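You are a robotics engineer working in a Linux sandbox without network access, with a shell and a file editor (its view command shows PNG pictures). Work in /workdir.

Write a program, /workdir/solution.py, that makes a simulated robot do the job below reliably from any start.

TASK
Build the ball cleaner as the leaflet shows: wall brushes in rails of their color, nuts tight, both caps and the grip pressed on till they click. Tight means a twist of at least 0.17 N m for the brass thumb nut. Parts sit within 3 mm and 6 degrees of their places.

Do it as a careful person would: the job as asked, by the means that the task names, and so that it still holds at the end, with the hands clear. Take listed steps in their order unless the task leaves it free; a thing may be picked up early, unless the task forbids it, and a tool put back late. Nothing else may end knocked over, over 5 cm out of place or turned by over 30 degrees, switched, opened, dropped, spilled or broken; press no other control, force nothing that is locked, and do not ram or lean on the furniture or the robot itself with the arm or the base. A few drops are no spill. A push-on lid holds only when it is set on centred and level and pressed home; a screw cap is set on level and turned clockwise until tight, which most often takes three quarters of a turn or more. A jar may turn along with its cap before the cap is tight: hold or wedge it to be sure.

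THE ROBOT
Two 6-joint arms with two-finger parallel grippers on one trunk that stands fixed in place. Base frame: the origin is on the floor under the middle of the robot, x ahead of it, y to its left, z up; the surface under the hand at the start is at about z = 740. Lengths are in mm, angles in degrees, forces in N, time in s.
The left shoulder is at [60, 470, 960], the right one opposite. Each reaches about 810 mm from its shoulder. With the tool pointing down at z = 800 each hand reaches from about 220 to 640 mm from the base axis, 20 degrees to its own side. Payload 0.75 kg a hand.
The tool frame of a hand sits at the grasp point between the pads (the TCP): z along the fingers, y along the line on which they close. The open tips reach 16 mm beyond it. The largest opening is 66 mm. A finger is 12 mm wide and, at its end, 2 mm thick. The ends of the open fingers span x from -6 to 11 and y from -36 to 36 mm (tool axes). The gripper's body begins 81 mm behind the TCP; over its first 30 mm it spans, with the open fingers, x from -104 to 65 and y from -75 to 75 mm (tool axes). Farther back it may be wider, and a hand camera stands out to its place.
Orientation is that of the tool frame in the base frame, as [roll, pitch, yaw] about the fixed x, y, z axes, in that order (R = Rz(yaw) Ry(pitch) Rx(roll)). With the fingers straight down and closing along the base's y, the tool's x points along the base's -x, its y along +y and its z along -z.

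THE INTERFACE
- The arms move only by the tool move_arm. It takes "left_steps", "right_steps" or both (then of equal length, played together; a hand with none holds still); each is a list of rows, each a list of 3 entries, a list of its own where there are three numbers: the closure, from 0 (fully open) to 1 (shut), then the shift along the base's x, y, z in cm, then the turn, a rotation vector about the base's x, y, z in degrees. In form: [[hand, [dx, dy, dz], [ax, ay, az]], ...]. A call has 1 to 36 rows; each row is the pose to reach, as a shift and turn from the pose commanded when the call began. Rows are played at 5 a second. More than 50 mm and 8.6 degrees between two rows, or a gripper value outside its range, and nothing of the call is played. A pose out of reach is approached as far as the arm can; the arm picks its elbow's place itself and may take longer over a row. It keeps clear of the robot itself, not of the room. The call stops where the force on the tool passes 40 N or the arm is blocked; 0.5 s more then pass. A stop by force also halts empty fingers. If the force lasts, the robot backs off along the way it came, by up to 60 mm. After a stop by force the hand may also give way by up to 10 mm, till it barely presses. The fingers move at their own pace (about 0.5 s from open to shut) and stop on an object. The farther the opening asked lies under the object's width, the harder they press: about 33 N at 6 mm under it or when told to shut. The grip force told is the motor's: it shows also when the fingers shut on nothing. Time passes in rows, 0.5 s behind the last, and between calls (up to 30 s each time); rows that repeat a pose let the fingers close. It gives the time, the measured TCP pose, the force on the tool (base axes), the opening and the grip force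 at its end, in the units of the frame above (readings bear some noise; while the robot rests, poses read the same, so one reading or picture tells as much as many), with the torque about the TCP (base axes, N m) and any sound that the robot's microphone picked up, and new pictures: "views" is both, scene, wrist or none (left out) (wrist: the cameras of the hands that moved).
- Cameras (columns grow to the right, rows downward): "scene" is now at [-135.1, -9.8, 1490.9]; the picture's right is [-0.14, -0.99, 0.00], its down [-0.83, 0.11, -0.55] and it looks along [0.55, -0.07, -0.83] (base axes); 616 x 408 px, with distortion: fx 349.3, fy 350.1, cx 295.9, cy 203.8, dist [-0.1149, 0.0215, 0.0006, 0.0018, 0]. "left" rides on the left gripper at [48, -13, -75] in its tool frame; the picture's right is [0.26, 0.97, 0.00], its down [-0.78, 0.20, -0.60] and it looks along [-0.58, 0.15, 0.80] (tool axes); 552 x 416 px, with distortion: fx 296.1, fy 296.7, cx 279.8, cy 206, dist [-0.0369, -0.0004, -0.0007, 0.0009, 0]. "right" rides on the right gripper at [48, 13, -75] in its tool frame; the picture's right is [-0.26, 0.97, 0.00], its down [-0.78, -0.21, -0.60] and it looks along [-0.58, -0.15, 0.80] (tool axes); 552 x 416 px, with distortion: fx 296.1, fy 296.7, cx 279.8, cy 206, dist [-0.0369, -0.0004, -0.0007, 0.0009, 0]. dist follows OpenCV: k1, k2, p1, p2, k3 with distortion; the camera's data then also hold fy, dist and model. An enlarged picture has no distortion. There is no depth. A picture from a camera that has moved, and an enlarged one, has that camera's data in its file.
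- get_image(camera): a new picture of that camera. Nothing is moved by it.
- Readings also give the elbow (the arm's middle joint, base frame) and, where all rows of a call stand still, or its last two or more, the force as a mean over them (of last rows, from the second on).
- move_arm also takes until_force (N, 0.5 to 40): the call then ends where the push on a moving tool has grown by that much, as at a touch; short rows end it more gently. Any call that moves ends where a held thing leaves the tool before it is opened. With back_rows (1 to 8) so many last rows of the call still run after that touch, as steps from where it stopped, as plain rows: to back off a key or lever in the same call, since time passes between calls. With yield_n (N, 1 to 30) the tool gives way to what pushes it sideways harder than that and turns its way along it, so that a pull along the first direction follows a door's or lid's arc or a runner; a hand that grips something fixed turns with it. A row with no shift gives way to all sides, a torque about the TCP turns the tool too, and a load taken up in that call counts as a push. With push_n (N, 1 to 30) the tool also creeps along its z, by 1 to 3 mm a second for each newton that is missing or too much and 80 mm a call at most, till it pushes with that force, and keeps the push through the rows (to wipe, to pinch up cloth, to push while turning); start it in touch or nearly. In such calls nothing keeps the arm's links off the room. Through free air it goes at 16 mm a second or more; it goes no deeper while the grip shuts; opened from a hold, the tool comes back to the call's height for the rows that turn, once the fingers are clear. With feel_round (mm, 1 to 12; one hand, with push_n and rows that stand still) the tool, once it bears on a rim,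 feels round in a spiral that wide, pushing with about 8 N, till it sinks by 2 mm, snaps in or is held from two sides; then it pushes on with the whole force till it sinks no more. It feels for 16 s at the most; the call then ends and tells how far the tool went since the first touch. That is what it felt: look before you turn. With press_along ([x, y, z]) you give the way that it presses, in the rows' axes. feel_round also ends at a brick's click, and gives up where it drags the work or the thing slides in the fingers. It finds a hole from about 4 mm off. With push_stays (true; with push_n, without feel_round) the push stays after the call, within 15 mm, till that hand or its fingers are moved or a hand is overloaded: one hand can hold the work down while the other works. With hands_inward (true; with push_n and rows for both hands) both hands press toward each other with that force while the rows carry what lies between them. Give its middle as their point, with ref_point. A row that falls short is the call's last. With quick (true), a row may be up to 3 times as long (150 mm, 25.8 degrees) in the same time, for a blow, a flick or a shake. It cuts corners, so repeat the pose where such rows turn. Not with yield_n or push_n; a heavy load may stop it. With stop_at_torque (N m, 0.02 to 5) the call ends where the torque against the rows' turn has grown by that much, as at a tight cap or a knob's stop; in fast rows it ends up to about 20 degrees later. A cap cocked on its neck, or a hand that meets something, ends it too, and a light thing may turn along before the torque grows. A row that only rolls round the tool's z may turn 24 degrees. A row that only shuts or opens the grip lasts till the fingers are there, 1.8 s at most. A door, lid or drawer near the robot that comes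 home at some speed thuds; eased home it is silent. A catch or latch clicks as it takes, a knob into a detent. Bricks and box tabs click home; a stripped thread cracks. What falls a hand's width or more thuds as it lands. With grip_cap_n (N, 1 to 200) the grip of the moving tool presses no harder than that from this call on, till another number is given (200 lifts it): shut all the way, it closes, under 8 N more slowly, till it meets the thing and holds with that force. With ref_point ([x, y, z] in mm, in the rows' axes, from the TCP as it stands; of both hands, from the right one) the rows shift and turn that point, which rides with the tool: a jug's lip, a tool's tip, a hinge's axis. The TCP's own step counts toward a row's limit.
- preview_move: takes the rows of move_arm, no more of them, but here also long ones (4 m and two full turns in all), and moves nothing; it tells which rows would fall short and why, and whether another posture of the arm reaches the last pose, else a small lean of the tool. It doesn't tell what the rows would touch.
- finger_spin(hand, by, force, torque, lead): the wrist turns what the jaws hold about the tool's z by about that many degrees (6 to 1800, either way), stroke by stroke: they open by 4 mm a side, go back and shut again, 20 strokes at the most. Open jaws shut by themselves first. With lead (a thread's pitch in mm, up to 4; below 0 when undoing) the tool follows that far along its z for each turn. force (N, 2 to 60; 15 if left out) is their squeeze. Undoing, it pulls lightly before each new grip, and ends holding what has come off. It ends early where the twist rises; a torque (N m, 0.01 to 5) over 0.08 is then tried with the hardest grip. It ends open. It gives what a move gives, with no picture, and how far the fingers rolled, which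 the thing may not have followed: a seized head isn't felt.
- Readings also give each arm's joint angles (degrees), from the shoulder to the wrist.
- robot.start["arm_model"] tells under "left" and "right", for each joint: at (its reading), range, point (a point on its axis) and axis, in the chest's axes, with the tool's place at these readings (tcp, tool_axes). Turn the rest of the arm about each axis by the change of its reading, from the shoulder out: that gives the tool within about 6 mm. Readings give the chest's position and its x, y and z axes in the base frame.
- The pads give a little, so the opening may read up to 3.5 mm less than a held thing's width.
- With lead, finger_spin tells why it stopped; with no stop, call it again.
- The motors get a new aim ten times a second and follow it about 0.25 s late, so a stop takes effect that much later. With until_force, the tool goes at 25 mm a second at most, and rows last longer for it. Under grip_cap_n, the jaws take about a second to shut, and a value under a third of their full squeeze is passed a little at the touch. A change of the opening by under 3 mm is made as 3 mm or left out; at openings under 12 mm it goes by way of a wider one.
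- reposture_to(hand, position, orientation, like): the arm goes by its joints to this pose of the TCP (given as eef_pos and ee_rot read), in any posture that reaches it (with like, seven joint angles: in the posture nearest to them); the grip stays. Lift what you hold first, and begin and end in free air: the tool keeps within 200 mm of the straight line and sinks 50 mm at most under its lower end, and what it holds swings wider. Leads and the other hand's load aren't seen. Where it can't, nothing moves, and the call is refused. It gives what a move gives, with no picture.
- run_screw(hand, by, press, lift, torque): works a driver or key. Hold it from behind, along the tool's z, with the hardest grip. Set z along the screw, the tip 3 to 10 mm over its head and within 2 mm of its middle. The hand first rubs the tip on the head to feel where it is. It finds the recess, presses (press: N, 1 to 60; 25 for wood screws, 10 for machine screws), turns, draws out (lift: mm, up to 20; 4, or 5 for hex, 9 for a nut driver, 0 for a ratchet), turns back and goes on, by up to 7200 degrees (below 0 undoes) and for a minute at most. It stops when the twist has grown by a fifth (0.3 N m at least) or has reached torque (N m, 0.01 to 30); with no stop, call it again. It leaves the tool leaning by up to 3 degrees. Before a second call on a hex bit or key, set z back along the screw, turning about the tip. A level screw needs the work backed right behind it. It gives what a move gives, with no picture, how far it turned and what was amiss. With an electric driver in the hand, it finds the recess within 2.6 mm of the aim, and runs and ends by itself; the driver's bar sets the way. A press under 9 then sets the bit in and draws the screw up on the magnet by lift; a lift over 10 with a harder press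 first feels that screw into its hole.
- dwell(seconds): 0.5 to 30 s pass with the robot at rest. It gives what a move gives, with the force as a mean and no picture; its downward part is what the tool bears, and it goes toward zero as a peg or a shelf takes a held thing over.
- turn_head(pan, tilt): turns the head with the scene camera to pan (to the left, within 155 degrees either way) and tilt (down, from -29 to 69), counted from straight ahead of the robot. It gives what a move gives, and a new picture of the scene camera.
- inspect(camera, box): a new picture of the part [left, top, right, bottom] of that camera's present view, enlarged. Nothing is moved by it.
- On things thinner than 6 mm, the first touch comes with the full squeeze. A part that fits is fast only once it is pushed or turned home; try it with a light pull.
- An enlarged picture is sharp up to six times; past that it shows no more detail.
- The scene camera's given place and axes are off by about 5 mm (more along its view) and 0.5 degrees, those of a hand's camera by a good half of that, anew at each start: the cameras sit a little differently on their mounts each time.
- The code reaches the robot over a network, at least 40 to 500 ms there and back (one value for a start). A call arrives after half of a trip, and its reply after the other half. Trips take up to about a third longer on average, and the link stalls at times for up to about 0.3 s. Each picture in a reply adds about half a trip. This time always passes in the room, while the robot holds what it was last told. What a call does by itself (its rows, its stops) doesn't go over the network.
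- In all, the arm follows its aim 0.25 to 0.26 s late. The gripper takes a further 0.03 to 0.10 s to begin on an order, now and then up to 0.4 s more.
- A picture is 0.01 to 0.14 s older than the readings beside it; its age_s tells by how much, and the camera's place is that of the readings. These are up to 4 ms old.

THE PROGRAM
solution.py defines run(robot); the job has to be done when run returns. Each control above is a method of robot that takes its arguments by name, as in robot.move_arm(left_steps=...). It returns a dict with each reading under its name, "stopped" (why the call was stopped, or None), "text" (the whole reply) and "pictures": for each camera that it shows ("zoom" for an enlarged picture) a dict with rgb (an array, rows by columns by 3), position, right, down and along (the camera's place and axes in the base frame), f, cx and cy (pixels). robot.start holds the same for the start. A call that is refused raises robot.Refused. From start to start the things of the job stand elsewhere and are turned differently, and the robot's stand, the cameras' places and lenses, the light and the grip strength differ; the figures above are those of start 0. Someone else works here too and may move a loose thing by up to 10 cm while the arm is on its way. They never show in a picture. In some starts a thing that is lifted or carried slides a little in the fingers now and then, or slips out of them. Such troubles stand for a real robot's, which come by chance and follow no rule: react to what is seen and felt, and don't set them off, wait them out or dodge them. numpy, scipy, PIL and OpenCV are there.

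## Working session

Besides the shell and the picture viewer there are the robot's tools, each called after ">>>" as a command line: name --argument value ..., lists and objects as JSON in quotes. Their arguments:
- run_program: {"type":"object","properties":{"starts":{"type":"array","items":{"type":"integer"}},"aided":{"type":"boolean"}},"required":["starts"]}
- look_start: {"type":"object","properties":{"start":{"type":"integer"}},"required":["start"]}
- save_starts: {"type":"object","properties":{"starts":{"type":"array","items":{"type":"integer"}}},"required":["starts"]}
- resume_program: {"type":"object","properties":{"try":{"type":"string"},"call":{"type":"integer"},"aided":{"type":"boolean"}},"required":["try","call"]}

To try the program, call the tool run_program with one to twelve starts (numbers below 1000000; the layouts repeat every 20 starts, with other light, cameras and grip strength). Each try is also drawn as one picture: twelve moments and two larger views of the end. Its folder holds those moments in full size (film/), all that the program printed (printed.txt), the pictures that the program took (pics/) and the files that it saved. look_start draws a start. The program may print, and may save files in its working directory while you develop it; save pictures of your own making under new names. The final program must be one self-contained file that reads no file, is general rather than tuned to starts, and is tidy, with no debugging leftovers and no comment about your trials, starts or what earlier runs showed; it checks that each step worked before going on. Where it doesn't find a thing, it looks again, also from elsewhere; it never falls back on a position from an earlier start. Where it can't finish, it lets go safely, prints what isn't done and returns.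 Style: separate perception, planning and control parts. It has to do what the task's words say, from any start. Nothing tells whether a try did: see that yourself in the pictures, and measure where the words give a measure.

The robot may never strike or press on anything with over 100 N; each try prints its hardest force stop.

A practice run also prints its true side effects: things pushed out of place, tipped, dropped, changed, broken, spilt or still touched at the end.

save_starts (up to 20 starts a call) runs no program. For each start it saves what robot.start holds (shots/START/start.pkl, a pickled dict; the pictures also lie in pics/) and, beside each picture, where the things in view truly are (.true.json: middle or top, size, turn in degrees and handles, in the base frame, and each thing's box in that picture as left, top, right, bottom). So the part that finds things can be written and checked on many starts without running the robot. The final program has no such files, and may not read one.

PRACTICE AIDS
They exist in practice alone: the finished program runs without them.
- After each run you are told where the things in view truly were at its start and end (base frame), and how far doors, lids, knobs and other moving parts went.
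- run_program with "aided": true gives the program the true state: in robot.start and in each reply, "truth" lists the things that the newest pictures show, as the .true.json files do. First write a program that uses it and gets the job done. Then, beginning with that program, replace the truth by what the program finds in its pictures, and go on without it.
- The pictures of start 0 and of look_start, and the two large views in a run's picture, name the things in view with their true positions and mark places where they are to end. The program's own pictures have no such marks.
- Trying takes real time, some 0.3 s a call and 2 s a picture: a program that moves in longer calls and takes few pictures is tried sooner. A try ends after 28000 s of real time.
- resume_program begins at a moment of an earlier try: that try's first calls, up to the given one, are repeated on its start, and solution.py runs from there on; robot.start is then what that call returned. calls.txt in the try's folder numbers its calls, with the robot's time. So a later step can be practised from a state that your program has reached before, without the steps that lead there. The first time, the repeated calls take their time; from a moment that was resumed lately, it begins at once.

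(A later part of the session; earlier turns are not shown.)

```bash
cd /workdir && cat src/f_control.py; ls runs/035_start2304/pics | head -5; ls runs/035_start2304/pics | wc -l
```

```text
# =============================================================================
# Control: moving two soft arms
# =============================================================================

FULL_SQUEEZE = 200


class Arm:
    """One arm: its readings, its estimated tool and camera, and the aim that its motors hold.

    A joint sags from its aim and rests anywhere within a friction band, so the aim has to lead it.
    Each move also scatters a little, so where the aim lies is learnt over several moves.
    """

    BAND = np.array([0.23, 0.74, 0.35, 0.04, 0.12, 0.17])
    SCATTER = 0.12
    SAG = np.array([0, 0.23, 0.2, 1.3, 1.3, 0]) / 100
    STIFFNESS = np.array([1.35, 3.9, 3.8, 0.8, 1.0, 0.25])
    READ_STIFFNESS = np.array([1.5, 2.0, 2.0, 0.45, 0.45, 0.25])
    REACH = 588.0

    def __init__(self, side, start, belief):
        self.side, self.sign = side, 1 if side == "left" else -1
        chest = pose(start["chest position"], np.transpose(start["chest axes"]))
        self.chain = Chain(start["arm_model"][side], chest)
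        self.shoulder = self.chain.points[1]
        # Whether the last joint counts clockwise or the other way, as seen along the fingers.
        self.sense = np.sign(self.chain.axes[5] @ self.chain.tool[:3, 2])
        self.linkage = Linkage(belief, self.chain, self.chain.rest)
        self.read(start)
        self.tool = Frame(belief, self.linkage, np.eye(4), spread(1.5, 1.5, 2, 0.5, 0.5, 0.5))
        mount = inverse(self.reading) @ Picture(start["pictures"][side]).read
        self.camera = Frame(belief, self.tool, mount, spread(3, 3, 3, 0.4, 0.4, 0.4))
        self.opening = self.width
        # The poses to which something has kept the tool from going.
        self.setbacks = []
        self.lose_aim()

    def read(self, reply):
        def value(name):
            return np.array(reply[f"{self.side}_{name}"], float)

        self.reading = pose(value("eef_pos"), Rotation.from_euler("xyz", value("ee_rot"), True).as_matrix())
        self.force, self.torque = value("force"), value("torque")
        self.width = float(value("grip_width"))
        rounded_joints = value("joint angles")[Chain.JOINTS]
        joints = self.chain.solve(self.reading, rounded_joints)
        self.joints = rounded_joints if joints is None else joints
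        self.linkage.read(self.joints)

    @property
    def closure(self):
        return float(np.clip(1 - self.opening / OPEN, 0, 1))

    @property
    def twist(self):
        """The torque with which the hand turns something clockwise."""
        return -self.torque @ self.reading[:3, 2]

    def lose_aim(self):
        """Guesses the aim anew after the robot has changed it by itself."""
        self.aim, self.unsure = self.joints + self.slack(), np.full(6, 0.4 ** 2)

    def learn_aim(self, moved, lead):
        """Takes in a free move: each joint that slid trails the aim by its lead."""
        slid = (np.abs(moved) > 0.1) & (np.abs(lead) > 0.01)
        slack = np.where(slid, lead, np.clip(self.aim - self.joints, -self.BAND, self.BAND))
        self.unsure = self.unsure + (0.02 + 0.01 * np.linalg.norm(moved[:5])) ** 2
        gain = self.unsure / (self.unsure + self.SCATTER ** 2)
        self.aim = self.aim + gain * (self.joints + slack - self.aim)
        self.unsure *= 1 - gain * slid

    def failures(self, goal):
        return sum(alike(goal, setback, 50) for setback in self.setbacks)

    def tool_at(self, joints):
        return self.chain.links(self.linkage.true_joints(joints))[0] @ self.tool.local

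    def stretch(self, goal):
        """How far the wrist is from the shoulder with the tool at this pose."""
        return np.linalg.norm(apply(goal, (0, 0, -200)) - self.shoulder)

    def bend(self, goal):
        """About how far the wrist is bent with the tool at this pose."""
        away, stretch = apply(goal, (0, 0, -200)) - self.shoulder, self.stretch(goal)
        upper, fore = np.linalg.norm(np.diff(self.chain.points[[1, 2, 4]], axis=0), axis=1)
        dip = np.arccos(np.clip((fore ** 2 + stretch ** 2 - upper ** 2) / (2 * fore * stretch), -1, 1)) \
            - np.arcsin(away[2] / stretch)
        forearm = np.r_[np.cos(dip) * away[:2] / np.linalg.norm(away[:2]), -np.sin(dip)]
        return np.degrees(np.arccos(np.clip(forearm @ goal[:3, 2], -1, 1)))

    def posture(self, goal, near=None):
        """Joint readings that put the tool truly at this pose, or None."""
        joints = self.linkage.solve(goal @ inverse(self.tool.local), self.chain.guess(goal) if near is None else near)
        if near is None and joints is not None:
            joints[5] = wrap(joints[5])
        low, high = self.chain.limits.T
        margin = 1 if near is None else -1
        return joints if joints is not None and np.all((joints > low + margin) & (joints < high - margin)) else None

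    def line(self, goal, start=None, partly=False):
        """Postures along a straight way of the tool from a posture to a pose, or `partly` as far as it goes."""
        way = [self.joints if start is None else start]
        first = self.tool_at(way[0])
        twist = pose_twist(inverse(first) @ goal)
        count = int(max(np.linalg.norm(twist[:3]) / 12, np.linalg.norm(twist[3:]) / 8)) + 1
        for share in np.arange(1, count + 1) / count:
            joints = self.posture(first @ twist_pose(share * twist), way[-1])
            if joints is None and not partly:
                raise Mishap(f"the {self.side} arm cannot reach {goal[:3, 3].round()}")
            way.append(way[-1] if joints is None else joints)
        return way

    def effort(self, way, speed):
        """How many rows each stretch of a way needs at a speed in mm for each row."""
        tools = [self.chain.links(joints)[0] for joints in way]
        steps = np.array([pose_twist(inverse(a) @ b) for a, b in zip(tools, tools[1:])])
        return np.maximum(np.linalg.norm(steps[:, :3], axis=1) / speed,
                          np.linalg.norm(steps[:, 3:], axis=1) / min(7.0, speed / 2.5)) + 1e-6

    def paced(self, way, speed):
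        """One posture for each row, starting and ending gently."""
        way = [way[0], *(joints for a, b in zip(way, way[1:])
                         for joints in np.linspace(a, b, int(np.abs(b - a).max() / 20) + 2)[1:])]
        rows = np.r_[0, np.cumsum(self.effort(way, speed))]
        count = int(np.ceil(rows[-1] + 1.5))
        paces = np.minimum(1, np.minimum(np.arange(count) + 1, np.arange(count)[::-1] + 0.5) / 2)
        marks = np.cumsum(paces) / paces.sum() * rows[-1]
        return np.column_stack([np.interp(marks, rows, column) for column in np.transpose(way)])

    def leading(self, postures):
        """The aims that draw the joints through these postures against their friction."""
        aims, lead, resting = [], np.zeros(6), self.joints
        for joints in postures:
            moving = np.abs(joints - resting) > 0.05
            lead = np.where(moving, np.sign(joints - resting) * self.BAND, lead)
            resting = np.where(moving, joints, resting)
            aims.append(joints + lead)
        return aims

    def eased(self, aims):
        """Some aims, after as many more as it takes to get from the present aim to the first of them."""
        count = int(self.effort([self.aim, aims[0]], 40)[0])
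        return [*np.linspace(self.aim, aims[0], count + 2)[1:-1], *aims]

    def straining(self, force):
        """How far the aim must lie beyond the joints to push with a force."""
        tool, points, axes = self.chain.links(self.joints)
        bend = np.cross(axes, tool[:3, 3] - points) @ force / 1000 / self.STIFFNESS
        return bend + np.clip(bend, -self.BAND, self.BAND)

    def slack(self):
        """How far the aim lies from the joints, as the force reading tells."""
        points, axes = self.chain.links(self.joints)[1:]
        torques = np.r_[np.cross(axes, points[4] - points)[:3] @ self.force / 1000, axes[3:] @ self.torque]
        return -torques / self.READ_STIFFNESS

    def rows(self, aims):
        """The aims as rows of move_arm."""
        start, *tools = (self.chain.links(aim - self.SAG * self.chain.levers(aim))[0] for aim in [self.aim, *aims])
        return [[self.closure, ((tool - start)[:3, 3] / 10).tolist(),
                 turn_vector(tool[:3, :3] @ start[:3, :3].T).tolist()] for tool in tools]

    def lumps(self):
        """The arm and the hand as lumps that can hide things, with their poses."""
        points = self.chain.links(self.joints)[1]
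        limbs = [(Wedge(np.vstack([points[a] + 38 * CUBE, points[b] + 38 * CUBE])), np.eye(4))
                 for a, b in ((1, 2), (2, 4))]
        return limbs + [(lump, self.tool.pose) for lump in PALM]


class Body:
    """The robot's controls; every reply updates both arms and the count of parts that clicked home."""

    def __init__(self, robot, belief):
        self.robot = robot
        self.arms = [Arm(side, robot.start, belief) for side in ("left", "right")]
        self.clicks = 0

    def call(self, control, **arguments):
        try:
            reply = getattr(self.robot, control)(**arguments)
        except self.robot.Refused as refusal:
            raise Mishap(f"{control} was refused: {refusal}") from refusal
        if "left_eef_pos" in reply:
            for arm in self.arms:
                arm.read(reply)
        heard = str(reply.get("heard"))
        self.clicks += heard.count("snap") + heard.count("click") - heard.count("pop")
        return reply

    def play(self, tracks, **limits):
        """Plays a list of aims for each arm; returns why they were stopped, or None."""
        length = max(len(aims) for aims in tracks.values())
        tracks = {arm: list(aims) + [aims[-1]] * (length - len(aims)) for arm, aims in tracks.items()}
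        first, stopped = 0, None
        while first < length and not stopped:
            last = min(length, first + 36)
            reply = self.call("move_arm", **{f"{arm.side}_steps": arm.rows(aims[first:last])
                                             for arm, aims in tracks.items()}, **limits)
            stopped = reply["stopped"] or ("out of reach" if "out of reach" in reply["text"] else None)
            for arm, aims in tracks.items():
                arm.aim = aims[last - 1]
                if stopped:
                    arm.lose_aim()
            first = last
        return stopped

    def follow(self, ways, speed, free=True):
        """Draws the arms along ways of postures, through `free` air or not; returns why they were stopped."""
        tracks = {arm: arm.eased(arm.leading(arm.paced(way, speed))) for arm, way in ways.items()}
        before = {arm: arm.joints for arm in ways}
        stopped = self.play(tracks)
        if free and not stopped:
            for arm, way in ways.items():
                arm.learn_aim(arm.joints - before[arm], tracks[arm][-1] - way[-1])
        return stopped

    def strain(self, arm, aim):
        """Eases the aim of an arm that bears on something to a new one."""
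        return self.play({arm: [*np.linspace(arm.aim, aim, 5)[1:], aim]})

    def grip(self, arm, opening):
        """Opens or shuts a hand that stands still."""
        arm.opening = min(opening, OPEN)
        self.play({arm: [arm.aim] * 3}, grip_cap_n=FULL_SQUEEZE)

    def roll(self, arm, angle, pace=22, aim=None, **limits):
        """Waits for the fingers, takes up an aim and rolls to a clockwise angle; returns why it was stopped."""
        start = arm.aim if aim is None else aim
        end = np.r_[start[:5], arm.sense * angle]
        return self.play({arm: [arm.aim, *np.linspace(start, end, int(abs(end - start)[5] / pace) + 2)]}, **limits)


000_left.json
000_left.png
000_right.json
000_right.png
000_scene.json
230
```

```bash
cd /workdir && cat /tmp/bash_jobs.1000/641b75a0317d/stdout | tail -14 | cut -c1-330; nproc; sed -n '/^class Thing/,$p' src/d_belief.py; sed -n 60,116p src/b_parts.py
```

```text
75:    "nut": Kind(0, 0.56, Model([Round(6.75, 0, 7, "brass"), Round(12.4, 7, 17, "brass"), Round(3.7, 0, 14)], 2)),
88:       "port cap", "crank", "grip", "bushing", "nut", "nut", "nut", "shaft cap"]
103:    "nut": [(0, 51), (0, 90), (0, 180)], "bushing": [(0, 50), (0, 90), (0, 180)],
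nut              rest   0: 1.00 1s r34 r34 r26 r34 r34 r26 r34 r34 r34 r34 r42 r34
nut              rest  51: 0.67 3s r18 r70*51,r50 r0 r0 FAIL(679,-99,h78 R0 C49 RC0) FAIL(670,-84,h78 R1 C51 RC0) FAIL(679,-182,h84 R0 C57 RC0) r18 r50 r60 FAIL(623,-91,h78 R0 C45 RC0) r10
nut              rest  90: 1.00 76s r90*90[14s],r50 r-60 r120*90[12s],l-40 r-60 r-50 r130*90[12s],l-40 r-60 r90*90[13s],r50 r100*51[6s],r60 r100*51[6s],r60 r70*51,r50 r120*90[12s],l-40
nut              rest 180: 0.92 221s r-130*90[13s],l-40 r-130*90[13s],l-40 r-150*180[27s],l-130*90[12s],r-50 FAIL(640,-171,h198 R23 C74 RC0) r-130*90[12s],l-40 r140*90[17s],r60 r-150*180[27s],l-130*90[13s],r-50 r-130*90[12s],l-40 r-150*180[25s],l-130*90[12s],r-50 r-130*90[13s],l-40 r-130*90[12s],l-40 r-130*90[13s],l-40
nut              rest   0: 1.00 1s r18 r26 r10 r18 r18 r26 r10 r26 r18 r10 r18 r10
nut              rest  51: 1.00 3s r70*51,r50 r18 r-50 r18 r0 r18 r42 r0 r42 r26 r18 r18
nut              rest  90: 0.92 35s r-40 r70*51,r50 FAIL(603,-91,h71 R2 C44 RC0) r-50 r80*51,r60 r90*51,l0 r70*51,r50 r-40 r100*51[6s],r60 r90*51,l0 r90*90[14s],r50 r80*51,r60
nut              rest 180: 1.00 257s r-130*90[13s],l-40 r-130*90[13s],l-40 r140*90[17s],r60 r-150*180[27s],l-130*90[13s],r-50 r140*90[17s],r60 r140*90[18s],r60 r-130*90[13s],l-40 r-130*90[13s],l-40 r-150*180[28s],l-130*90[14s],r-50 r-150*180[29s],l-130*90[14s],r-50 r-130*90[14s],l-40 r-130*90[14s],l-40
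nut              rest   0: 1.00 1s r0 r0 r0 r0 r10 r0 r0 r10 r10 r0 r0 r0
nut              rest  51: 1.00 6s r50*0,r0 r34 r42 r50*0,r0 r42 r-20 r18 r18 r18 r18 r18 r50*0,r0
nut              rest  90: 0.92 31s r-80*51,l0 r-60*51,l0 r-80*51,l0 r50*0,r0 r-90*51[7s],r18 r-80*51,l0 r80*51,l0 r-60*51,l0 r70*51,l0 r90*51,l0 FAIL(524,-170,h77 R43 C0 RC0) r90*51,l0
2
class Thing(Frame):
    """A part, a board or the tub; it has no parent as long as it is not found.

    `doubt` is the covariance of how it may shift unnoticed, `grasp` tells how it was last held,
    `fast` whether it is screwed or pressed on, `fallen` whether it was found out of its usual stance,
    and `misses` where a hand has looked for it in vain.
    """

    def __init__(self, belief, name):
        super().__init__(belief, None, np.eye(4), np.eye(6))
        self.name = name
        self.period, self.share, self.model = KINDS[name]
        self.size = self.model.size
        self.doubt, self.grasp, self.fast, self.fallen, self.misses = None, None, False, False, []

    @property
    def root(self):
        """The lowest thing of the stack that it stands in."""
        return self.parent.root if isinstance(self.parent, Thing) else self

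    @property
    def corners(self):
        return apply(self.pose, np.where(CUBE > 0, self.model.high, self.model.low))

    @property
    def top(self):
        return apply(self.pose, self.model.hull)[:, 2].max()

    def lose(self):
        """Takes it to be missing; its pose then tells where it was last."""
        self.put(None, self.pose, np.eye(6))

    def miss(self):
        """Notes that a hand did not find it where it was believed to be."""
        if not self.fast:
            self.misses.append(self.pose)
            self.lose()

    def recast(self, mistake):
        """Takes it to be in another pose that looks nearly the same."""
        self.shift(mistake)
        self.doubt = carried(inverse(mistake), self.doubt)
        self.grasp = self.grasp and self.grasp.moved(inverse(mistake))

    def rides_on(self, frame):
        return self.parent is frame or isinstance(self.parent, Thing) and self.parent.rides_on(frame)


class Chain:
    """The kinematics of one arm, as the robot gives them."""

    JOINTS = [0, 1, 3, 4, 5, 6]

    def __init__(self, model, chest):
        self.rest, self.limits = (np.array(model[key])[self.JOINTS] for key in ("at", "range"))
        self.points = apply(chest, np.array(model["point"])[self.JOINTS])
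        self.axes = np.array(model["axis"])[self.JOINTS] @ chest[:3, :3].T
        self.axes /= np.linalg.norm(self.axes, axis=1, keepdims=True)
        tool_axes = Rotation.from_matrix(np.transpose(model["tool_axes"])).as_matrix()
        self.tool = chest @ pose(model["tcp"], tool_axes)

    def links(self, joints):
        """The tool's pose, and a point on each joint's axis with its direction."""
        moved, points, axes = np.eye(4), [], []
        for point, axis, angle in zip(self.points, self.axes, joints - self.rest):
            points.append(apply(moved, point))
            axes.append(moved[:3, :3] @ axis)
            rotation = turn(axis * angle)
            moved = moved @ pose(point - rotation @ point, rotation)
        return moved @ self.tool, np.array(points), np.array(axes)

    def forward(self, joints):
        """The tool's pose, and its twist in its own axes for a degree of each joint."""
        tool, points, axes = self.links(joints)
        shifts = np.radians(np.cross(axes, tool[:3, 3] - points))
        return tool, np.hstack([shifts @ tool[:3, :3], axes @ tool[:3, :3]]).T

    def levers(self, joints):
        """The lever with which the hand's weight turns each joint."""
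        tool, points, axes = self.links(joints)
        return -np.cross(axes, apply(tool, (0, 0, -110)) - points)[:, 2]

    def guess(self, goal):
        """An elbow-up posture from which to solve for a pose."""
        def bearing(tool):
            away = apply(tool, (0, 0, -200)) - self.points[0]
            return np.degrees(np.arctan2(away[1], away[0]))

        swing = self.rest[0] + wrap(bearing(goal) - bearing(self.tool)) * self.axes[0, 2]
        joints = np.array([swing, 35, 90, 0, 55, 0])
        tool, motion = self.forward(joints)
        joints[5] = yaw_of(inverse(tool) @ goal) * motion[5, 5]
        return joints

    def solve(self, goal, joints):
        """Joint angles near `joints` that give this pose, or None."""
        joints, worth = np.array(joints, float), np.array([1, 1, 1, 3, 3, 3.0])
        for _ in range(40):
            tool, motion = self.forward(joints)
            miss, motion = worth * pose_twist(inverse(tool) @ goal), worth[:, None] * motion
            if np.abs(miss).max() < 0.01:
                return joints
            step = np.linalg.solve(motion.T @ motion + 0.01 * np.eye(6), motion.T @ miss)
            joints += step * min(1, 25 / np.abs(step).max())
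            joints[2] = max(joints[2], self.limits[2, 0])
        return None


class Linkage:
    """Where an arm's wrist truly is: its joint readings with errors that are learnt from pictures.

    Each joint has a fixed offset, a sag under its load, and a rest that drifts as the arm moves.
    """

    OFFSET = np.array([1.5, 1.5, 1.5, 2.5, 2.5, 2.5])
    SAG = np.array([0.01, 1.0, 1.0, 1.5, 1.5, 0.01])
    DRIFT = np.array([0.15, 0.15, 0.2, 0.35, 0.35, 0.35])

    def __init__(self, belief, chain, joints):
        self.belief, self.chain, self.joints = belief, chain, joints
        self.errors = np.zeros((3, 6))
        self.slot = belief.add(self, spread(*self.OFFSET, *self.SAG, *self.DRIFT))
        self._pose = None

    def shares(self, joints):
        """How much of each kind of error each joint shows in this posture."""
        return np.array([np.ones(6), self.chain.levers(joints) / (400, 400, 300, 100, 100, 100), np.ones(6)])

    def true_joints(self, joints):
        return joints + (self.errors * self.shares(joints)).sum(0)

    @property
    def pose(self):
        if self._pose is None:
            self._pose = self.chain.links(self.true_joints(self.joints))[0]
        return self._pose

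    def rows(self):
        motion = self.chain.forward(self.true_joints(self.joints))[1]
        rows = np.zeros((6, len(self.belief.cov)))
        rows[:, self.slot] = np.hstack([motion * share for share in self.shares(self.joints)])
        return rows

    def correct(self, change):
        self.errors += change.reshape(3, 6)
        self._pose = None

    def read(self, joints):
        kept = np.exp(-np.linalg.norm(joints - self.joints) / 60)
        drift = slice(self.slot.stop - 6, self.slot.stop)
        self.belief.redefine(drift, kept * np.eye(len(self.belief.cov))[drift],
                             (1 - kept ** 2) * spread(*self.DRIFT))
        self.errors[2] *= kept
        self.joints, self._pose = joints, None

    def solve(self, goal, guess):
        """The readings at which the wrist truly has this pose, or None."""
        true = self.chain.solve(goal, self.true_joints(guess))
        if true is None:
            return None
        joints = true
        for _ in range(2):
            joints = joints + true - self.true_joints(joints)
        return joints


DISC = [Round(79, 0, 5, "cream"), Round(10.2, 0, 5)]
COLLAR = [Round(25, 5, 17, "cream", PORT), Round(22, 0, 17, None, PORT)]
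# `period` is the turn after which a thing looks the same again: 0 for a round one.
# `share` is the least share of its outline that shows as edges in a picture.
Kind = namedtuple("Kind", "period share model")
KINDS = {
    "board": Kind(180, 0.38, Model([block((-140, 140), (-160, 160), (0, 9), "wood")], 6, 1.5)),
    "tub": Kind(360, 0.42, Model(tub_shapes(), 3, 1)),
    "floor brush": Kind(0, 0.48, Model([Round(47, 0, 2.5, "black"), Round(45, 2.5, 13, "yellow", edges=False),
                                        Round(11.5, 2.5, 24, "black"), Round(4.4, 0, 24)])),
    "red wall brush": Kind(360, 0.48, Model(wall_brush("red", "black"))),
    "blue wall brush": Kind(360, 0.48, Model(wall_brush("blue", "grey"))),
    "rotor": Kind(360, 0.48, Model(rotor_shapes())),
    "seal ring": Kind(360, 0.48, Model(BAND + ears("black"), 3)),
    "lid": Kind(360, 0.4, Model(DISC + COLLAR + ears("cream"), 3)),
    "nut": Kind(0, 0.56, Model([Round(6.75, 0, 7, "brass"), Round(12.4, 7, 17, "brass"), Round(3.7, 0, 14)], 2)),
    "port cap": Kind(0, 0.58, Model([Round(29, 0, 11.5, "green"), Round(27, 11.5, 13, "green", edges=False),
                                     Round(25.5, 0, 9)])),
    "bushing": Kind(0, 0.6, Model([Round(9.5, 0, 6.5, "teal"), Round(14.9, 6.5, 19, "teal"), Round(6.4, 0, 19)], 2)),
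    "crank": Kind(360, 0.47, Model([rounded([(0, 0, 12), (*CRANK_PIN, 9)], 0, 10, "steel"),
                                    block((-4.6, 4.6), (-4.6, 4.6), (0, 10)),
                                    Round(4, 10, 34, "steel", CRANK_PIN)], 2)),
    "shaft cap": Kind(0, 0.6, Model([Round(10.3, 0, 12.5, "black"), Round(5, 12.5, 15.5, "black", edges=False)], 2)),
    "grip": Kind(0, 0.56, Model([Round(10.8, 0, 31, "red"), Round(12.4, 31, 37, "red"),
                                 Round(6, 37, 40, "red", edges=False), Round(4.5, 0, 26)], 2)),
}
WALL_BRUSHES = ("red wall brush", "blue wall brush")
KIT = ["board", "board", "tub", "lid", "seal ring", "floor brush", "rotor", *WALL_BRUSHES * 2,
       "port cap", "crank", "grip", "bushing", "nut", "nut", "nut", "shaft cap"]
# These things look the same at some turns but for a detail, whose colours count by a weight beside its edges.
LOOKALIKES = {
    "tub": (yaws(90), Model(studs()), 0.4), "rotor": (yaws(120), Model([SQUARE], 1), 0),
    "seal ring": (yaws(4), Model(ears("black")), 0.6), "lid": (yaws(4), Model(COLLAR + ears("cream")), 0.4),
}
# Bare steel mirrors what lies round it, so only some of it shows its own colour.
MIRRORING = ("crank",)
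ON_PEGS = {"seal ring": 12, "lid": 12}
# After a fall, a wide part is first looked for by its round body, which is the same at all turns.
BODIES = {"floor brush": KINDS["floor brush"].model, "seal ring": Model(BAND, 3), "lid": Model(DISC, 3)}
# The ways in which a fallen part comes to rest: toward which side it tips, and how far.
TIPS = {
    "red wall brush": [(0, 90), (180, 90)], "blue wall brush": [(0, 90), (180, 90)],
    "rotor": [(0, 108), (120, 108), (-120, 108)], "crank": [(0, 90), (180, 90)], "grip": [(0, 87)],
    "nut": [(0, 51), (0, 90), (0, 180)], "bushing": [(0, 50), (0, 90), (0, 180)],
    "port cap": [(0, 90), (0, 180)], "shaft cap": [(0, 90), (0, 180)],
}


def rests(name):
    """The poses in which a part can lie, each over the middle of its patch of ground."""
    poses = []
    for side, angle in [(0, 0)] * (name not in WALL_BRUSHES) + TIPS.get(name, []):
        rotation = turn((*polar(angle, side + 90), 0))
        points = KINDS[name].model.hull @ rotation.T
        poses.append(pose(-np.r_[(points.min(0) + points.max(0))[:2] / 2, points[:, 2].min()], rotation))
    return poses
```

```bash
cd /workdir && cat build.sh; ls dev; cat dev/harness.py 2>/dev/null | head -150; cat dev/y4.py
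```

```text
#!/bin/bash
# build.sh [dev script]: concatenates the sources into solution.py
cd /workdir
if [ -n "$1" ]; then cat src/*.py dev/harness.py dev/common.py "$@" > solution.py; else cat src/*.py > solution.py; fi
python3 -m py_compile solution.py
base.py
c1.py
c2.py
common.py
crop.py
d1.py
d2.py
d3.py
d4.py
d5.py
d6.py
dims.json
dims.py
dims_L.json
dims_R.json
dims_tub.json
e1.py
e2.py
e3.py
e4.py
ed.py
f1.py
f2.py
fing.py
h1.py
h2.py
h3.py
h4.py
h5.py
h6.py
h7.py
harness.py
inside.py
j1.py
j2.py
k1.py
k10.py
k11.py
k12.py
k2.py
k3.py
k4.py
k5.py
k6.py
k7.py
k8.py
k9.py
m1.py
m2.py
m3.py
m4.py
m5.py
m6.py
m7.py
m8.py
m9.py
mock.py
mont.py
n1.py
n2.py
n3.py
n4.py
n5.py
n6.py
off.py
p1.py
p2.py
p3.py
p4.py
p5.py
p6.py
pf.py
plot.py
pm.py
replay.py
s1.py
s10.py
s11.py
s12.py
s2.py
s3.py
s4.py
s5.py
s6.py
s7.py
s8.py
s9.py
seg.sh
src_v1
src_v2
src_v3
t1.py
util.py
x1.py
x10.py
x2.py
x3.py
x4.py
x5.py
x6.py
x7.py
x8.py
x9.py
y1.py
y2.py
y3.py
y4.py
z1.py
z2.py
# ---- development harness ----
import pickle, os, sys, time as _time, json, traceback
np.set_printoptions(precision=2, suppress=True, linewidth=170)
LOG = []
CAP = [1e9]
class TimeUp(Exception): pass
class Recorder:
    def __init__(s, robot):
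        s._r = robot; s.start = robot.start; s.Refused = robot.Refused; s.n = 0; s.time = robot.start.get('time'); s.truth = robot.start.get('truth')
    def __getattr__(s, name):
        def f(**kw):
            if s.time > CAP[0]: raise TimeUp()
            r = getattr(s._r, name)(**kw); s.n += 1; s.time = r.get('time', s.time); s.truth = r.get('truth', s.truth)
            LOG.append(dict(n=s.n, name=name, args=kw, reply={k: ({c: {a: b for a, b in p.items() if a != 'rgb'} for c, p in v.items()} if k == 'pictures' else v) for k, v in r.items()}))
            extra = [l for l in r['text'].splitlines() if not l.startswith(('time', 'left_', 'right_', 'chest', 'head', 'left joints', 'right joints', 'stops so far'))]
            if name not in ('inspect', 'get_image', 'turn_head') and (extra or r['stopped']): say('   >>', name, r['stopped'], '||', ' | '.join(extra)[:700])
            return r
        return f
REC = None
_out = []
def say(*a):
    _out.append(f"[{REC.n} {REC.time}] " + ' '.join(str(x) for x in a))
def overlay(pic, members, T, bl, col, im=None, scale=2):
    if im is None: im = cv2.resize(np.ascontiguousarray(pic.rgb[:, :, ::-1]), None, fx=scale, fy=scale, interpolation=cv2.INTER_CUBIC)
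    o = Outline(pic, members, T, bl, limit=1500)
    if len(o):
        for u, v in pic.project(apply(T, o.points)):
            cv2.circle(im, (int(((u + .5) * scale - .5) * 4), int(((v + .5) * scale - .5) * 4)), 4, col, -1, cv2.LINE_AA, 2)
    return im
_match = Scene.match
_ims = {}
FITS = []
def match(self, shot, frame, members, blockers, least, doubt=None):
    t0 = _time.process_time()
    prior = frame.seen_from(shot.camera)[0]
    f = _match(self, shot, frame, members, blockers, least, doubt)
    name = getattr(frame, 'name', 'fingers'); cam = 'scene' if shot.camera is self.head else [a.side for a in self.body.arms if a.camera is shot.camera][0]
    tw = pose_twist(inverse(prior) @ f.pose)
    say(f"  fit {cam} {name}{'+' if len(members) > 1 else ''} share {f.share:.2f} n {f.count} twist {tw.round(1)} {_time.process_time() - t0:.1f}s", '' if f.share >= least else 'REJECTED')
    key = f"{REC.n:03d}_{cam}"
    im = overlay(shot.picture, members, f.pose, blockers, ((255, 0, 255) if len(members) > 1 else (0, 255, 255)) if f.share >= least else (0, 0, 255), _ims.get(key))
    _ims.clear(); _ims[key] = im
    cv2.imwrite(f"o_{key}.jpg", im, [cv2.IMWRITE_JPEG_QUALITY, 88])
    FITS.append(dict(n=REC.n, cam=cam, name=name, pose=f.pose, cov=f.cov, share=f.share, joints={a.side: a.joints for a in self.body.arms}, aim={a.side: a.aim for a in self.body.arms}, width={a.side: a.width for a in self.body.arms}, world=frame.pose, campose=shot.camera.pose, group=len(members)))
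    return f
Scene.match = match
def truth_pose(t):
    yaw = t['yaw'] + 90; c = np.array(t['centre'], float); n = t['name']
    name = {'ball cleaner tub': 'tub', 'round floor brush': 'floor brush', 'paddle rotor': 'rotor', 'teal bushing': 'bushing', 'ball cleaner lid': 'lid', 'crank arm': 'crank', 'brass thumb nut': 'nut', 'green port cap': 'port cap', 'black shaft cap': 'shaft cap', 'red crank grip': 'grip'}.get(n, n)
    if 'grip' in n: name = 'grip'
    if name not in KINDS: return None, None
    m = KINDS[name].model; mid = (m.low + m.high) / 2
    if name == 'rotor': mid = np.array([-10.2, 0, 44])
    T = upright(0, 0, 0, yaw); T[:3, 3] = c - apply(T, mid)
    return name, T
def dev_run(robot, main):
    global REC
    REC = Recorder(robot)
    try: main(REC)
    except TimeUp: say('TIME UP')
    except BaseException as e:
        say('EXC', traceback.format_exc()[-1500:]); print(traceback.format_exc()[-600:])
    finally:
        pickle.dump(dict(log=LOG, fits=FITS, start={k: v for k, v in robot.start.items() if k != 'pictures'}), open('log.pkl', 'wb'))
        open('say.txt', 'w').write('\n'.join(_out) + '\n')
def main(robot):
    k = layout(robot); job = Job(robot); say('layout', k); CAP[0] = 1100
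    rng = np.random.default_rng(int(abs(robot.start['left_force'][0] * 1000 + robot.start['right_force'][1] * 100)) + k)
    job.prepare()
    for step in steps('floor brush', 'rotor', 'seal ring', 'lid'):
        if step.part in ('lid', 'seal ring'): DROPS[step.part] = [int(rng.integers(6, 22))]
        t0 = robot.time; say('######## STEP', step.part)
        try:
            job.do(step); print('OK', step.part, round(robot.time - t0))
        except Halt as h:
            say('GIVEN UP', h); print('GIVEN UP', step.part, h); job.wind_up()
    finish(job)
TRIES = 6
```

```bash
cd /workdir && cat dev/common.py; cat dev/mock.py | head -80; cat dev/off.py | head -12; cat tool_layouts.py | head -30; cat dev/mont.py
```

```text
_follow = Body.follow
def follow(self, ways, speed, free=True):
    r = _follow(self, ways, speed, free)
    for a, w in ways.items():
        say(f"move {a.side[0]} by {(a.tool_at(w[-1]) - a.tool_at(w[0]))[:3,3].round(1)} off {(a.tool.pose - a.tool_at(w[-1]))[:3,3].round(1)} Fz {a.force[2]} w {a.width}" + ('' if free else ' C'))
    return r
Body.follow = follow
_grip = Body.grip
def grip(self, a, opening):
    _grip(self, a, opening); say('grip', a.side, a.opening, '->', a.width, a.force)
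Body.grip = grip
_strain = Body.strain
def strain(self, a, aim):
    r = _strain(self, a, aim); say('  strain', a.tool.pose[:3, 3].round(1), 'F', a.force, 'T', a.torque, 'w', a.width, 'clicks', self.clicks); return r
Body.strain = strain
_roll = Body.roll
def roll(self, a, angle, *b, **k):
    r = _roll(self, a, angle, *b, **k); say('  ROLL to', round(angle, 1), 'STOP' if r else '', 'J7', a.joints[5].round(1), 'aim', a.aim[5].round(1), 'pos', a.tool.pose[:3, 3].round(1), 'F', a.force, 'T', a.torque, 'w', a.width, a.squeeze); return r
Body.roll = roll
def truths():
    out = []
    for t in REC.truth or []:
        n, T = truth_pose(t)
        if n: out.append((n, T, t))
    return out
def say_truth(scene, *names):
    T = truths(); tub = [p for n, p, _ in T if n == 'tub']
    for n, p, t in T:
        if n in names:
            q = inverse(tub[0]) @ p if tub and n != 'tub' else p
            if n == 'tub' or not tub or np.linalg.norm(q[:2, 3]) < 130: say('   TRUTH', n, q[:3, 3].round(1), round(yaw_of(q), 1), {k: v for k, v in t.items() if k not in ('name', 'centre', 'yaw', 'box', 'camera', 'size')})
_lower = Skills.lower
def lower(self, arm, part, place, aside=(0, 0)):
    say('  before lower', pose_twist(inverse(place.pose) @ part.pose).round(1), 'aside', np.round(aside, 1))
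    h = _lower(self, arm, part, place, aside)
    say('  LOWERED', part.name, h.round(1), pose_twist(inverse(place.pose) @ part.pose)[3:].round(1), 'F', arm.force)
    return h
Skills.lower = lower
_approach = Skills.approach
def approach(self, arm, part, grasp):
    t = part.pose @ grasp.tool
    say('===== APPROACH', part.name, arm.side, grasp.frame[:3, 3].round(), 'yaw', round(yaw_of(grasp.frame)), 'lean', round(180 - tilt_of(grasp.tool)), 'tilt', round(180 - tilt_of(t)), 'w', grasp.width, 'at', part.pose[:3, 3].round())
    _approach(self, arm, part, grasp)
Skills.approach = approach
_take = Skills.take
def take(self, arm, part):
    _take(self, arm, part); say('  in hand', pose_twist(part.grasp.tool @ part.local).round(1))
Skills.take = take
_release = Skills.release
def release(self, arm, part, place):
    try: _release(self, arm, part, place)
    finally:
        say('  RELEASED', part.name, pose_twist(inverse(place.pose) @ part.pose).round(1)); say_truth(self.scene, part.name, 'rotor' if place.base is not part.root else '')
Skills.release = release
_steer = Skills.steer
def steer(self, arm, grip, grasp, press):
    crank = grip.parent
    try: _steer(self, arm, grip, grasp, press)
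    finally:
        say('  STEERED', press, 'clicks', self.body.clicks, 'crank', pose_twist(inverse(self.scene.tub.pose) @ crank.pose).round(1), 'grip', pose_twist(grip.local).round(1)); say_truth(self.scene, 'rotor', 'crank', 'grip')
Skills.steer = steer
_screw = Skills.screw
def screw(self, arm, nut, grasp, place):
    try: _screw(self, arm, nut, grasp, place)
    finally: say('  SCREWED', place.offset_of(nut).round(1)); say_truth(self.scene, 'nut', 'tub', 'lid')
_wrench = Skills.wrench
def wrench(self, arm, nut):
    r = _wrench(self, arm, nut); say('  WRENCHED', round(r, 2)); say_truth(self.scene, 'nut'); return r
Skills.wrench = wrench
Skills.screw = screw
_drag = Skills.drag
def drag(self, arm, tub, grasp, goal):
    _drag(self, arm, tub, grasp, goal); say('  DRAGGED', tub.pose[:3, 3].round(1), round(yaw_of(tub.pose), 1)); say_truth(self.scene, 'tub')
Skills.drag = drag
_survey = Scene.survey
def survey(self, *a):
    t0 = _time.process_time(); _survey(self, *a)
    say('SURVEY', f'{_time.process_time() - t0:.0f}s', 'missing', [t.name for t in self.missing], '; '.join(f"{t.name} {t.pose[:3, 3].round()} {yaw_of(t.pose):.0f}" for t in self.things if not t.rides_on(self.tub)))
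Scene.survey = survey
_accept = Scene.accept
def accept(self, thing, sightings):
    top = sorted(sightings, key=lambda s: -s.score)[:4]
    say('  SIGHT', thing.name, ' | '.join(f"{s.score:.2f} {s.ground[:3, 3].round()} y{yaw_of(s.ground):.0f} t{tilt_of(s.stance.rest):.0f}" for s in top))
    return _accept(self, thing, sightings)
Scene.accept = accept
_realign = Scene.realign
def realign(self, shot, thing):
    r = _realign(self, shot, thing); say('  REALIGN', r); return r
Scene.realign = realign
_mishap = Halt.__init__
def mishap(self, *a):
    _mishap(self, *a); say('MISHAP' if isinstance(self, Mishap) else 'HALT', *a)
Halt.__init__ = mishap
def layout(robot):
    import glob
    tub = lambda things: np.array([t['centre'] for t in things if 'tub' in t['name']][0])
    return int(np.argmin([np.abs(tub(json.load(open(glob.glob(f'/workdir/shots/{i}/pics/*scene.true.json')[0]))['things']) - tub(robot.start['truth'])).sum() for i in range(20)]))
def steps(*names):
    return [next(s for s in LEAFLET if s.part == n) for n in names]
def finish(job):
    job.skills.park(); tub = job.scene.tub; job.scene.measure(job.scene.zoom(np.vstack([tub.corners, tub.corners + 50 * UP])), tub); say_truth(job.scene, *KIT)
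final_run = run
def run(robot): dev_run(robot, main)
DROPS = {}
_insert0 = Skills.hover
def insert0(self, arm, part, place):
    if DROPS.get(part.name):
        share = DROPS[part.name].pop(0)
        self.move(self.parking([o for o in self.body.arms if o is not arm]))
        aims = arm.leading(arm.paced(self.route(arm, place.tool_for(part, place.entry + HOVER)), 32)); n = min(share, len(aims) - 2)
        rows = arm.rows(aims[:n + 2])
        for r in rows[n - 1:]: r[0] = float(max(0, 1 - (part.grasp.width + 8) / 66))
        self.body.call('move_arm', **{f'{arm.side}_steps': rows}); arm.lose_aim(); self.body.grip(arm, 0)
        say('DEV DROP', part.name, 'from', part.pose[:3, 3].round()); part.lose()
        raise Mishap(f'the {part.name} was let go')
    _insert0(self, arm, part, place)
Skills.hover = insert0
_hunt = Scene.hunt
def hunt(self, thing, shot, area, hints):
    t0 = _time.process_time(); r = _hunt(self, thing, shot, area, hints)
    say('  HUNT', thing.name, np.round(area.middle), r, thing.pose[:3, 3].round(1), 'tilt', round(tilt_of(thing.pose)), f'{_time.process_time() - t0:.0f}s')
    for n, p, t in truths():
        if n == thing.name and np.linalg.norm(p[:2, 3] - area.middle) < 220: say('    TRUE', {k: v for k, v in t.items() if k not in ('box', 'camera')})
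    return r
Scene.hunt = hunt
_set_down = Skills.set_down
def set_down(self, arm, part, place):
    say('  SET DOWN', part.name, place.pose[:3, 3].round(), 'tilt', round(tilt_of(place.pose))); _set_down(self, arm, part, place)
Skills.set_down = set_down
"""A kinematic stand-in to shake out plain errors: python3 dev/mock.py [script]"""
exec(open('dev/off.py').read())
START=pickle.load(open('shots/0/start.pkl','rb'))
tiny=np.eye(6)*1e-2
class Mock:
    class Refused(Exception): pass
    def __init__(s):
        s.start=START; s.state={k:v for k,v in START.items() if k!='pictures'}; s.state['time']=0.; s.job=None; s.strokes=0; s.snap=False
        s.cmd={}; s.joints={}
    def base(s,**k): return {**s.state,'stopped':None,'text':'',**k}
    def move_arm(s,left_steps=None,right_steps=None,**k):
        job=s.job; stopped=None; heard=None
        for arm,rows in ((job.body.arms[0],left_steps),(job.body.arms[1],right_steps)):
            if not rows: continue
            assert len(rows)<=36
            sd=arm.side; T0=s.cmd.get(sd,arm.reading); J=s.joints.get(sd,arm.joints); prev=T0
            for c,d,r in rows:
                T=pose(T0[:3,3]+10*np.array(d),turn(r)@T0[:3,:3]); tw=pose_twist(inverse(prev)@T)
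                if np.linalg.norm(tw[:3])>50 or (np.linalg.norm(tw[3:])>8.6 and not (np.linalg.norm(tw[3:5])<1 and abs(tw[5])<=24)): raise s.Refused(f'step {tw}')
                prev=T; J=arm.chain.solve(T,J)
            s.cmd[sd]=T; s.joints[sd]=J
            s.state[sd+'_eef_pos']=T[:3,3].tolist(); s.state[sd+'_ee_rot']=Rotation.from_matrix(T[:3,:3]).as_euler('xyz',True).tolist()
            s.state[sd+'_joint angles']=np.insert(J,2,0).tolist(); w=(1-c)*66
            near=[t for t in job.scene.things if t.grasp and t.grasp.width and (t.parent is arm.tool or np.linalg.norm(((t.pose@t.grasp.tool)-T)[:3,3])<25)]
            s.state[sd+'_grip_width']=max([w]+[t.grasp.width-1.3 for t in near]); s.state['time']+=0.2*len(rows)+0.9
        if 'stop_at_torque' in k:
            s.strokes+=1
            if s.strokes>=7: stopped='torque'; s.strokes=0
        for sd in ('left','right'): s.state[sd+'_torque']=[0,0,0.4 if not s.strokes else 0.1]
        if s.snap: heard='snap'; s.snap=False
        return s.base(stopped=stopped,heard=heard)
    def turn_head(s,**k): return s.base(pictures={'scene':START['pictures']['scene']})
    def inspect(s,**k): return dict(pictures={'zoom':START['pictures']['scene']},text='',stopped=None)
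    def get_image(s,camera): return dict(pictures={camera:START['pictures'][camera]},text='',stopped=None)
Arm.BAND=Arm.BAND*0+0.011; Arm.SAG=Arm.SAG*0; Arm.STIFFNESS=Arm.STIFFNESS*10; Arm.READ_STIFFNESS=Arm.READ_STIFFNESS*100
Scene.measure=lambda *a,**k: True
Scene.calibrate=lambda *a: True
Scene.realign=lambda *a: 0
def survey(sc,*a):
    sc.turn_head(0,46); sc.good_score=0.98
    for n,T in LAY+RAY+[('tub',upright(530,10,740,3))]:
        t=next((t for t in sc.kit if t.name==n and not t.parent and not t.grasp),None)
        if t and not hasattr(sc,'once'): t.put(sc.table,inverse(sc.table.pose)@T,tiny); t.doubt=tiny
    sc.once=1
Scene.survey=survey
def hunt(sc,thing,*a):
    thing.put(sc.table,upright(380,200 if thing.pose[1,3]>0 else -250,0,30)@rests(thing.name)[-1],tiny); return True
Scene.hunt=hunt
_bd=Skills.bear_down
def bd(self,*a): M.snap=True; _bd(self,*a)
Skills.bear_down=bd
M=Mock(); _init=Job.__init__
def init(self,robot): _init(self,robot); M.job=self
Job.__init__=init
os.makedirs('/tmp/mock',exist_ok=True)
if sys.argv[1:]:
    for f in ['dev/harness.py','dev/common.py',sys.argv[1]]: exec(compile(open(f).read(),f,'exec'))
    layout=lambda robot:int(sys.argv[2]); os.chdir('/tmp/mock')
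t0=time.time(); run(M); print('robot time',round(M.state['time']),'cpu',round(time.time()-t0))
import glob,json,pickle,time,sys,os
for f in sorted(glob.glob('/workdir/src/*.py')): exec(compile(open(f).read(),f,'exec'))
np.set_printoptions(precision=2,suppress=True,linewidth=170)
def load(f):
    j=json.load(open(f[:-4]+'.json')); j['rgb']=cv2.imread(f)[:,:,::-1].copy(); return Picture(j)
def camcov(Tcb,st,sr):
    A=adjoint(inverse(Tcb)); return A@spread(st,st,st,sr,sr,sr)@A.T
def draw(pic,items,scale=2,box=None,gamma=0.8):
    im=(255*(pic.rgb[:,:,::-1]/255.)**gamma).astype(np.uint8)
    x0,y0,x1,y1=box or (0,0,*pic.size)
    im=cv2.resize(im[y0:y1,x0:x1],None,fx=scale,fy=scale,interpolation=cv2.INTER_CUBIC)
    for members,T,bl,col in items:
import json,pickle,glob
for s in range(20):
    d={}
    L=[]
    for c in('scene','left','right'):
        for t in json.load(open(f'shots/{s}/pics/000_{c}.true.json'))['things']:
            k=(t['name'],tuple(t['centre']))
            if k not in d: d[k]=t
    st=pickle.load(open(f'shots/{s}/start.pkl','rb'))
    print('---',s,st['left_eef_pos'],st['right_eef_pos'],st['head pan, tilt'],st['chest position'], st['arm_model']['left']['point'][1])
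    print('; '.join(f"{k[0].replace('ball cleaner ','').replace(' wall brush','W').replace('brass thumb ','')} {[int(x) for x in k[1]]} {t['yaw']:.0f}" for k,t in sorted(d.items())))
import sys,cv2,numpy as np
def mont(files,cols,out,scale=1.0):
    ims=[cv2.imread(f) if isinstance(f,str) else f for f in files]
    h=max(i.shape[0] for i in ims); w=max(i.shape[1] for i in ims)
    rows=(len(ims)+cols-1)//cols
    M=np.zeros((rows*h,cols*w,3),np.uint8)
    for k,i in enumerate(ims):
        y,x=(k//cols)*h,(k%cols)*w
        M[y:y+i.shape[0],x:x+i.shape[1]]=i
        if isinstance(files[k],str): cv2.putText(M,files[k].split('/')[-1][:-4],(x+3,y+14),0,0.45,(255,0,255),1)
    if scale!=1: M=cv2.resize(M,None,fx=scale,fy=scale,interpolation=cv2.INTER_CUBIC if scale>1 else cv2.INTER_AREA)
    cv2.imwrite(out,M)
if __name__=='__main__':
    mont(sys.argv[4:],int(sys.argv[2]),sys.argv[1],float(sys.argv[3]))
```

```bash
cd /workdir && python3 - <<'E'
import cv2,numpy as np,glob
fs=sorted(glob.glob('runs/035_start2304/pics/*.png'))
sel=[f for f in fs if int(f.split('/')[-1][:3])>=0][-62:]
print([f.split('/')[-1] for f in sel])
E
```

```text
['222_zoom.png', '225_left.png', '226_zoom.png', '228_left.png', '229_zoom.png', '237_left.png', '240_right.png', '242_right.png', '246_right.png', '247_zoom.png', '249_right.png', '250_zoom.png', '252_right.png', '253_zoom.png', '265_right.png', '267_right.png', '272_right.png', '277_right.png', '280_scene.png', '281_zoom.png', '282_zoom.png', '283_zoom.png', '284_zoom.png', '285_zoom.png', '286_scene.png', '287_zoom.png', '288_zoom.png', '289_zoom.png', '290_zoom.png', '291_zoom.png', '292_scene.png', '293_zoom.png', '294_zoom.png', '295_zoom.png', '296_zoom.png', '297_zoom.png', '298_scene.png', '299_zoom.png', '300_zoom.png', '301_zoom.png',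 '302_zoom.png', '303_zoom.png', '305_right.png', '306_zoom.png', '308_scene.png', '309_zoom.png', '310_zoom.png', '311_zoom.png', '312_zoom.png', '313_zoom.png', '314_scene.png', '315_zoom.png', '316_zoom.png', '317_zoom.png', '318_zoom.png', '319_zoom.png', '320_scene.png', '321_zoom.png', '322_zoom.png', '323_zoom.png', '324_zoom.png', '325_zoom.png']
```

```bash
cd /workdir/runs/035_start2304/pics && python3 /workdir/dev/mont.py /tmp/m.png 3 0.8 272_right.png 277_right.png 283_zoom.png 285_zoom.png 305_right.png 306_zoom.png
```

```text
(no output)
```

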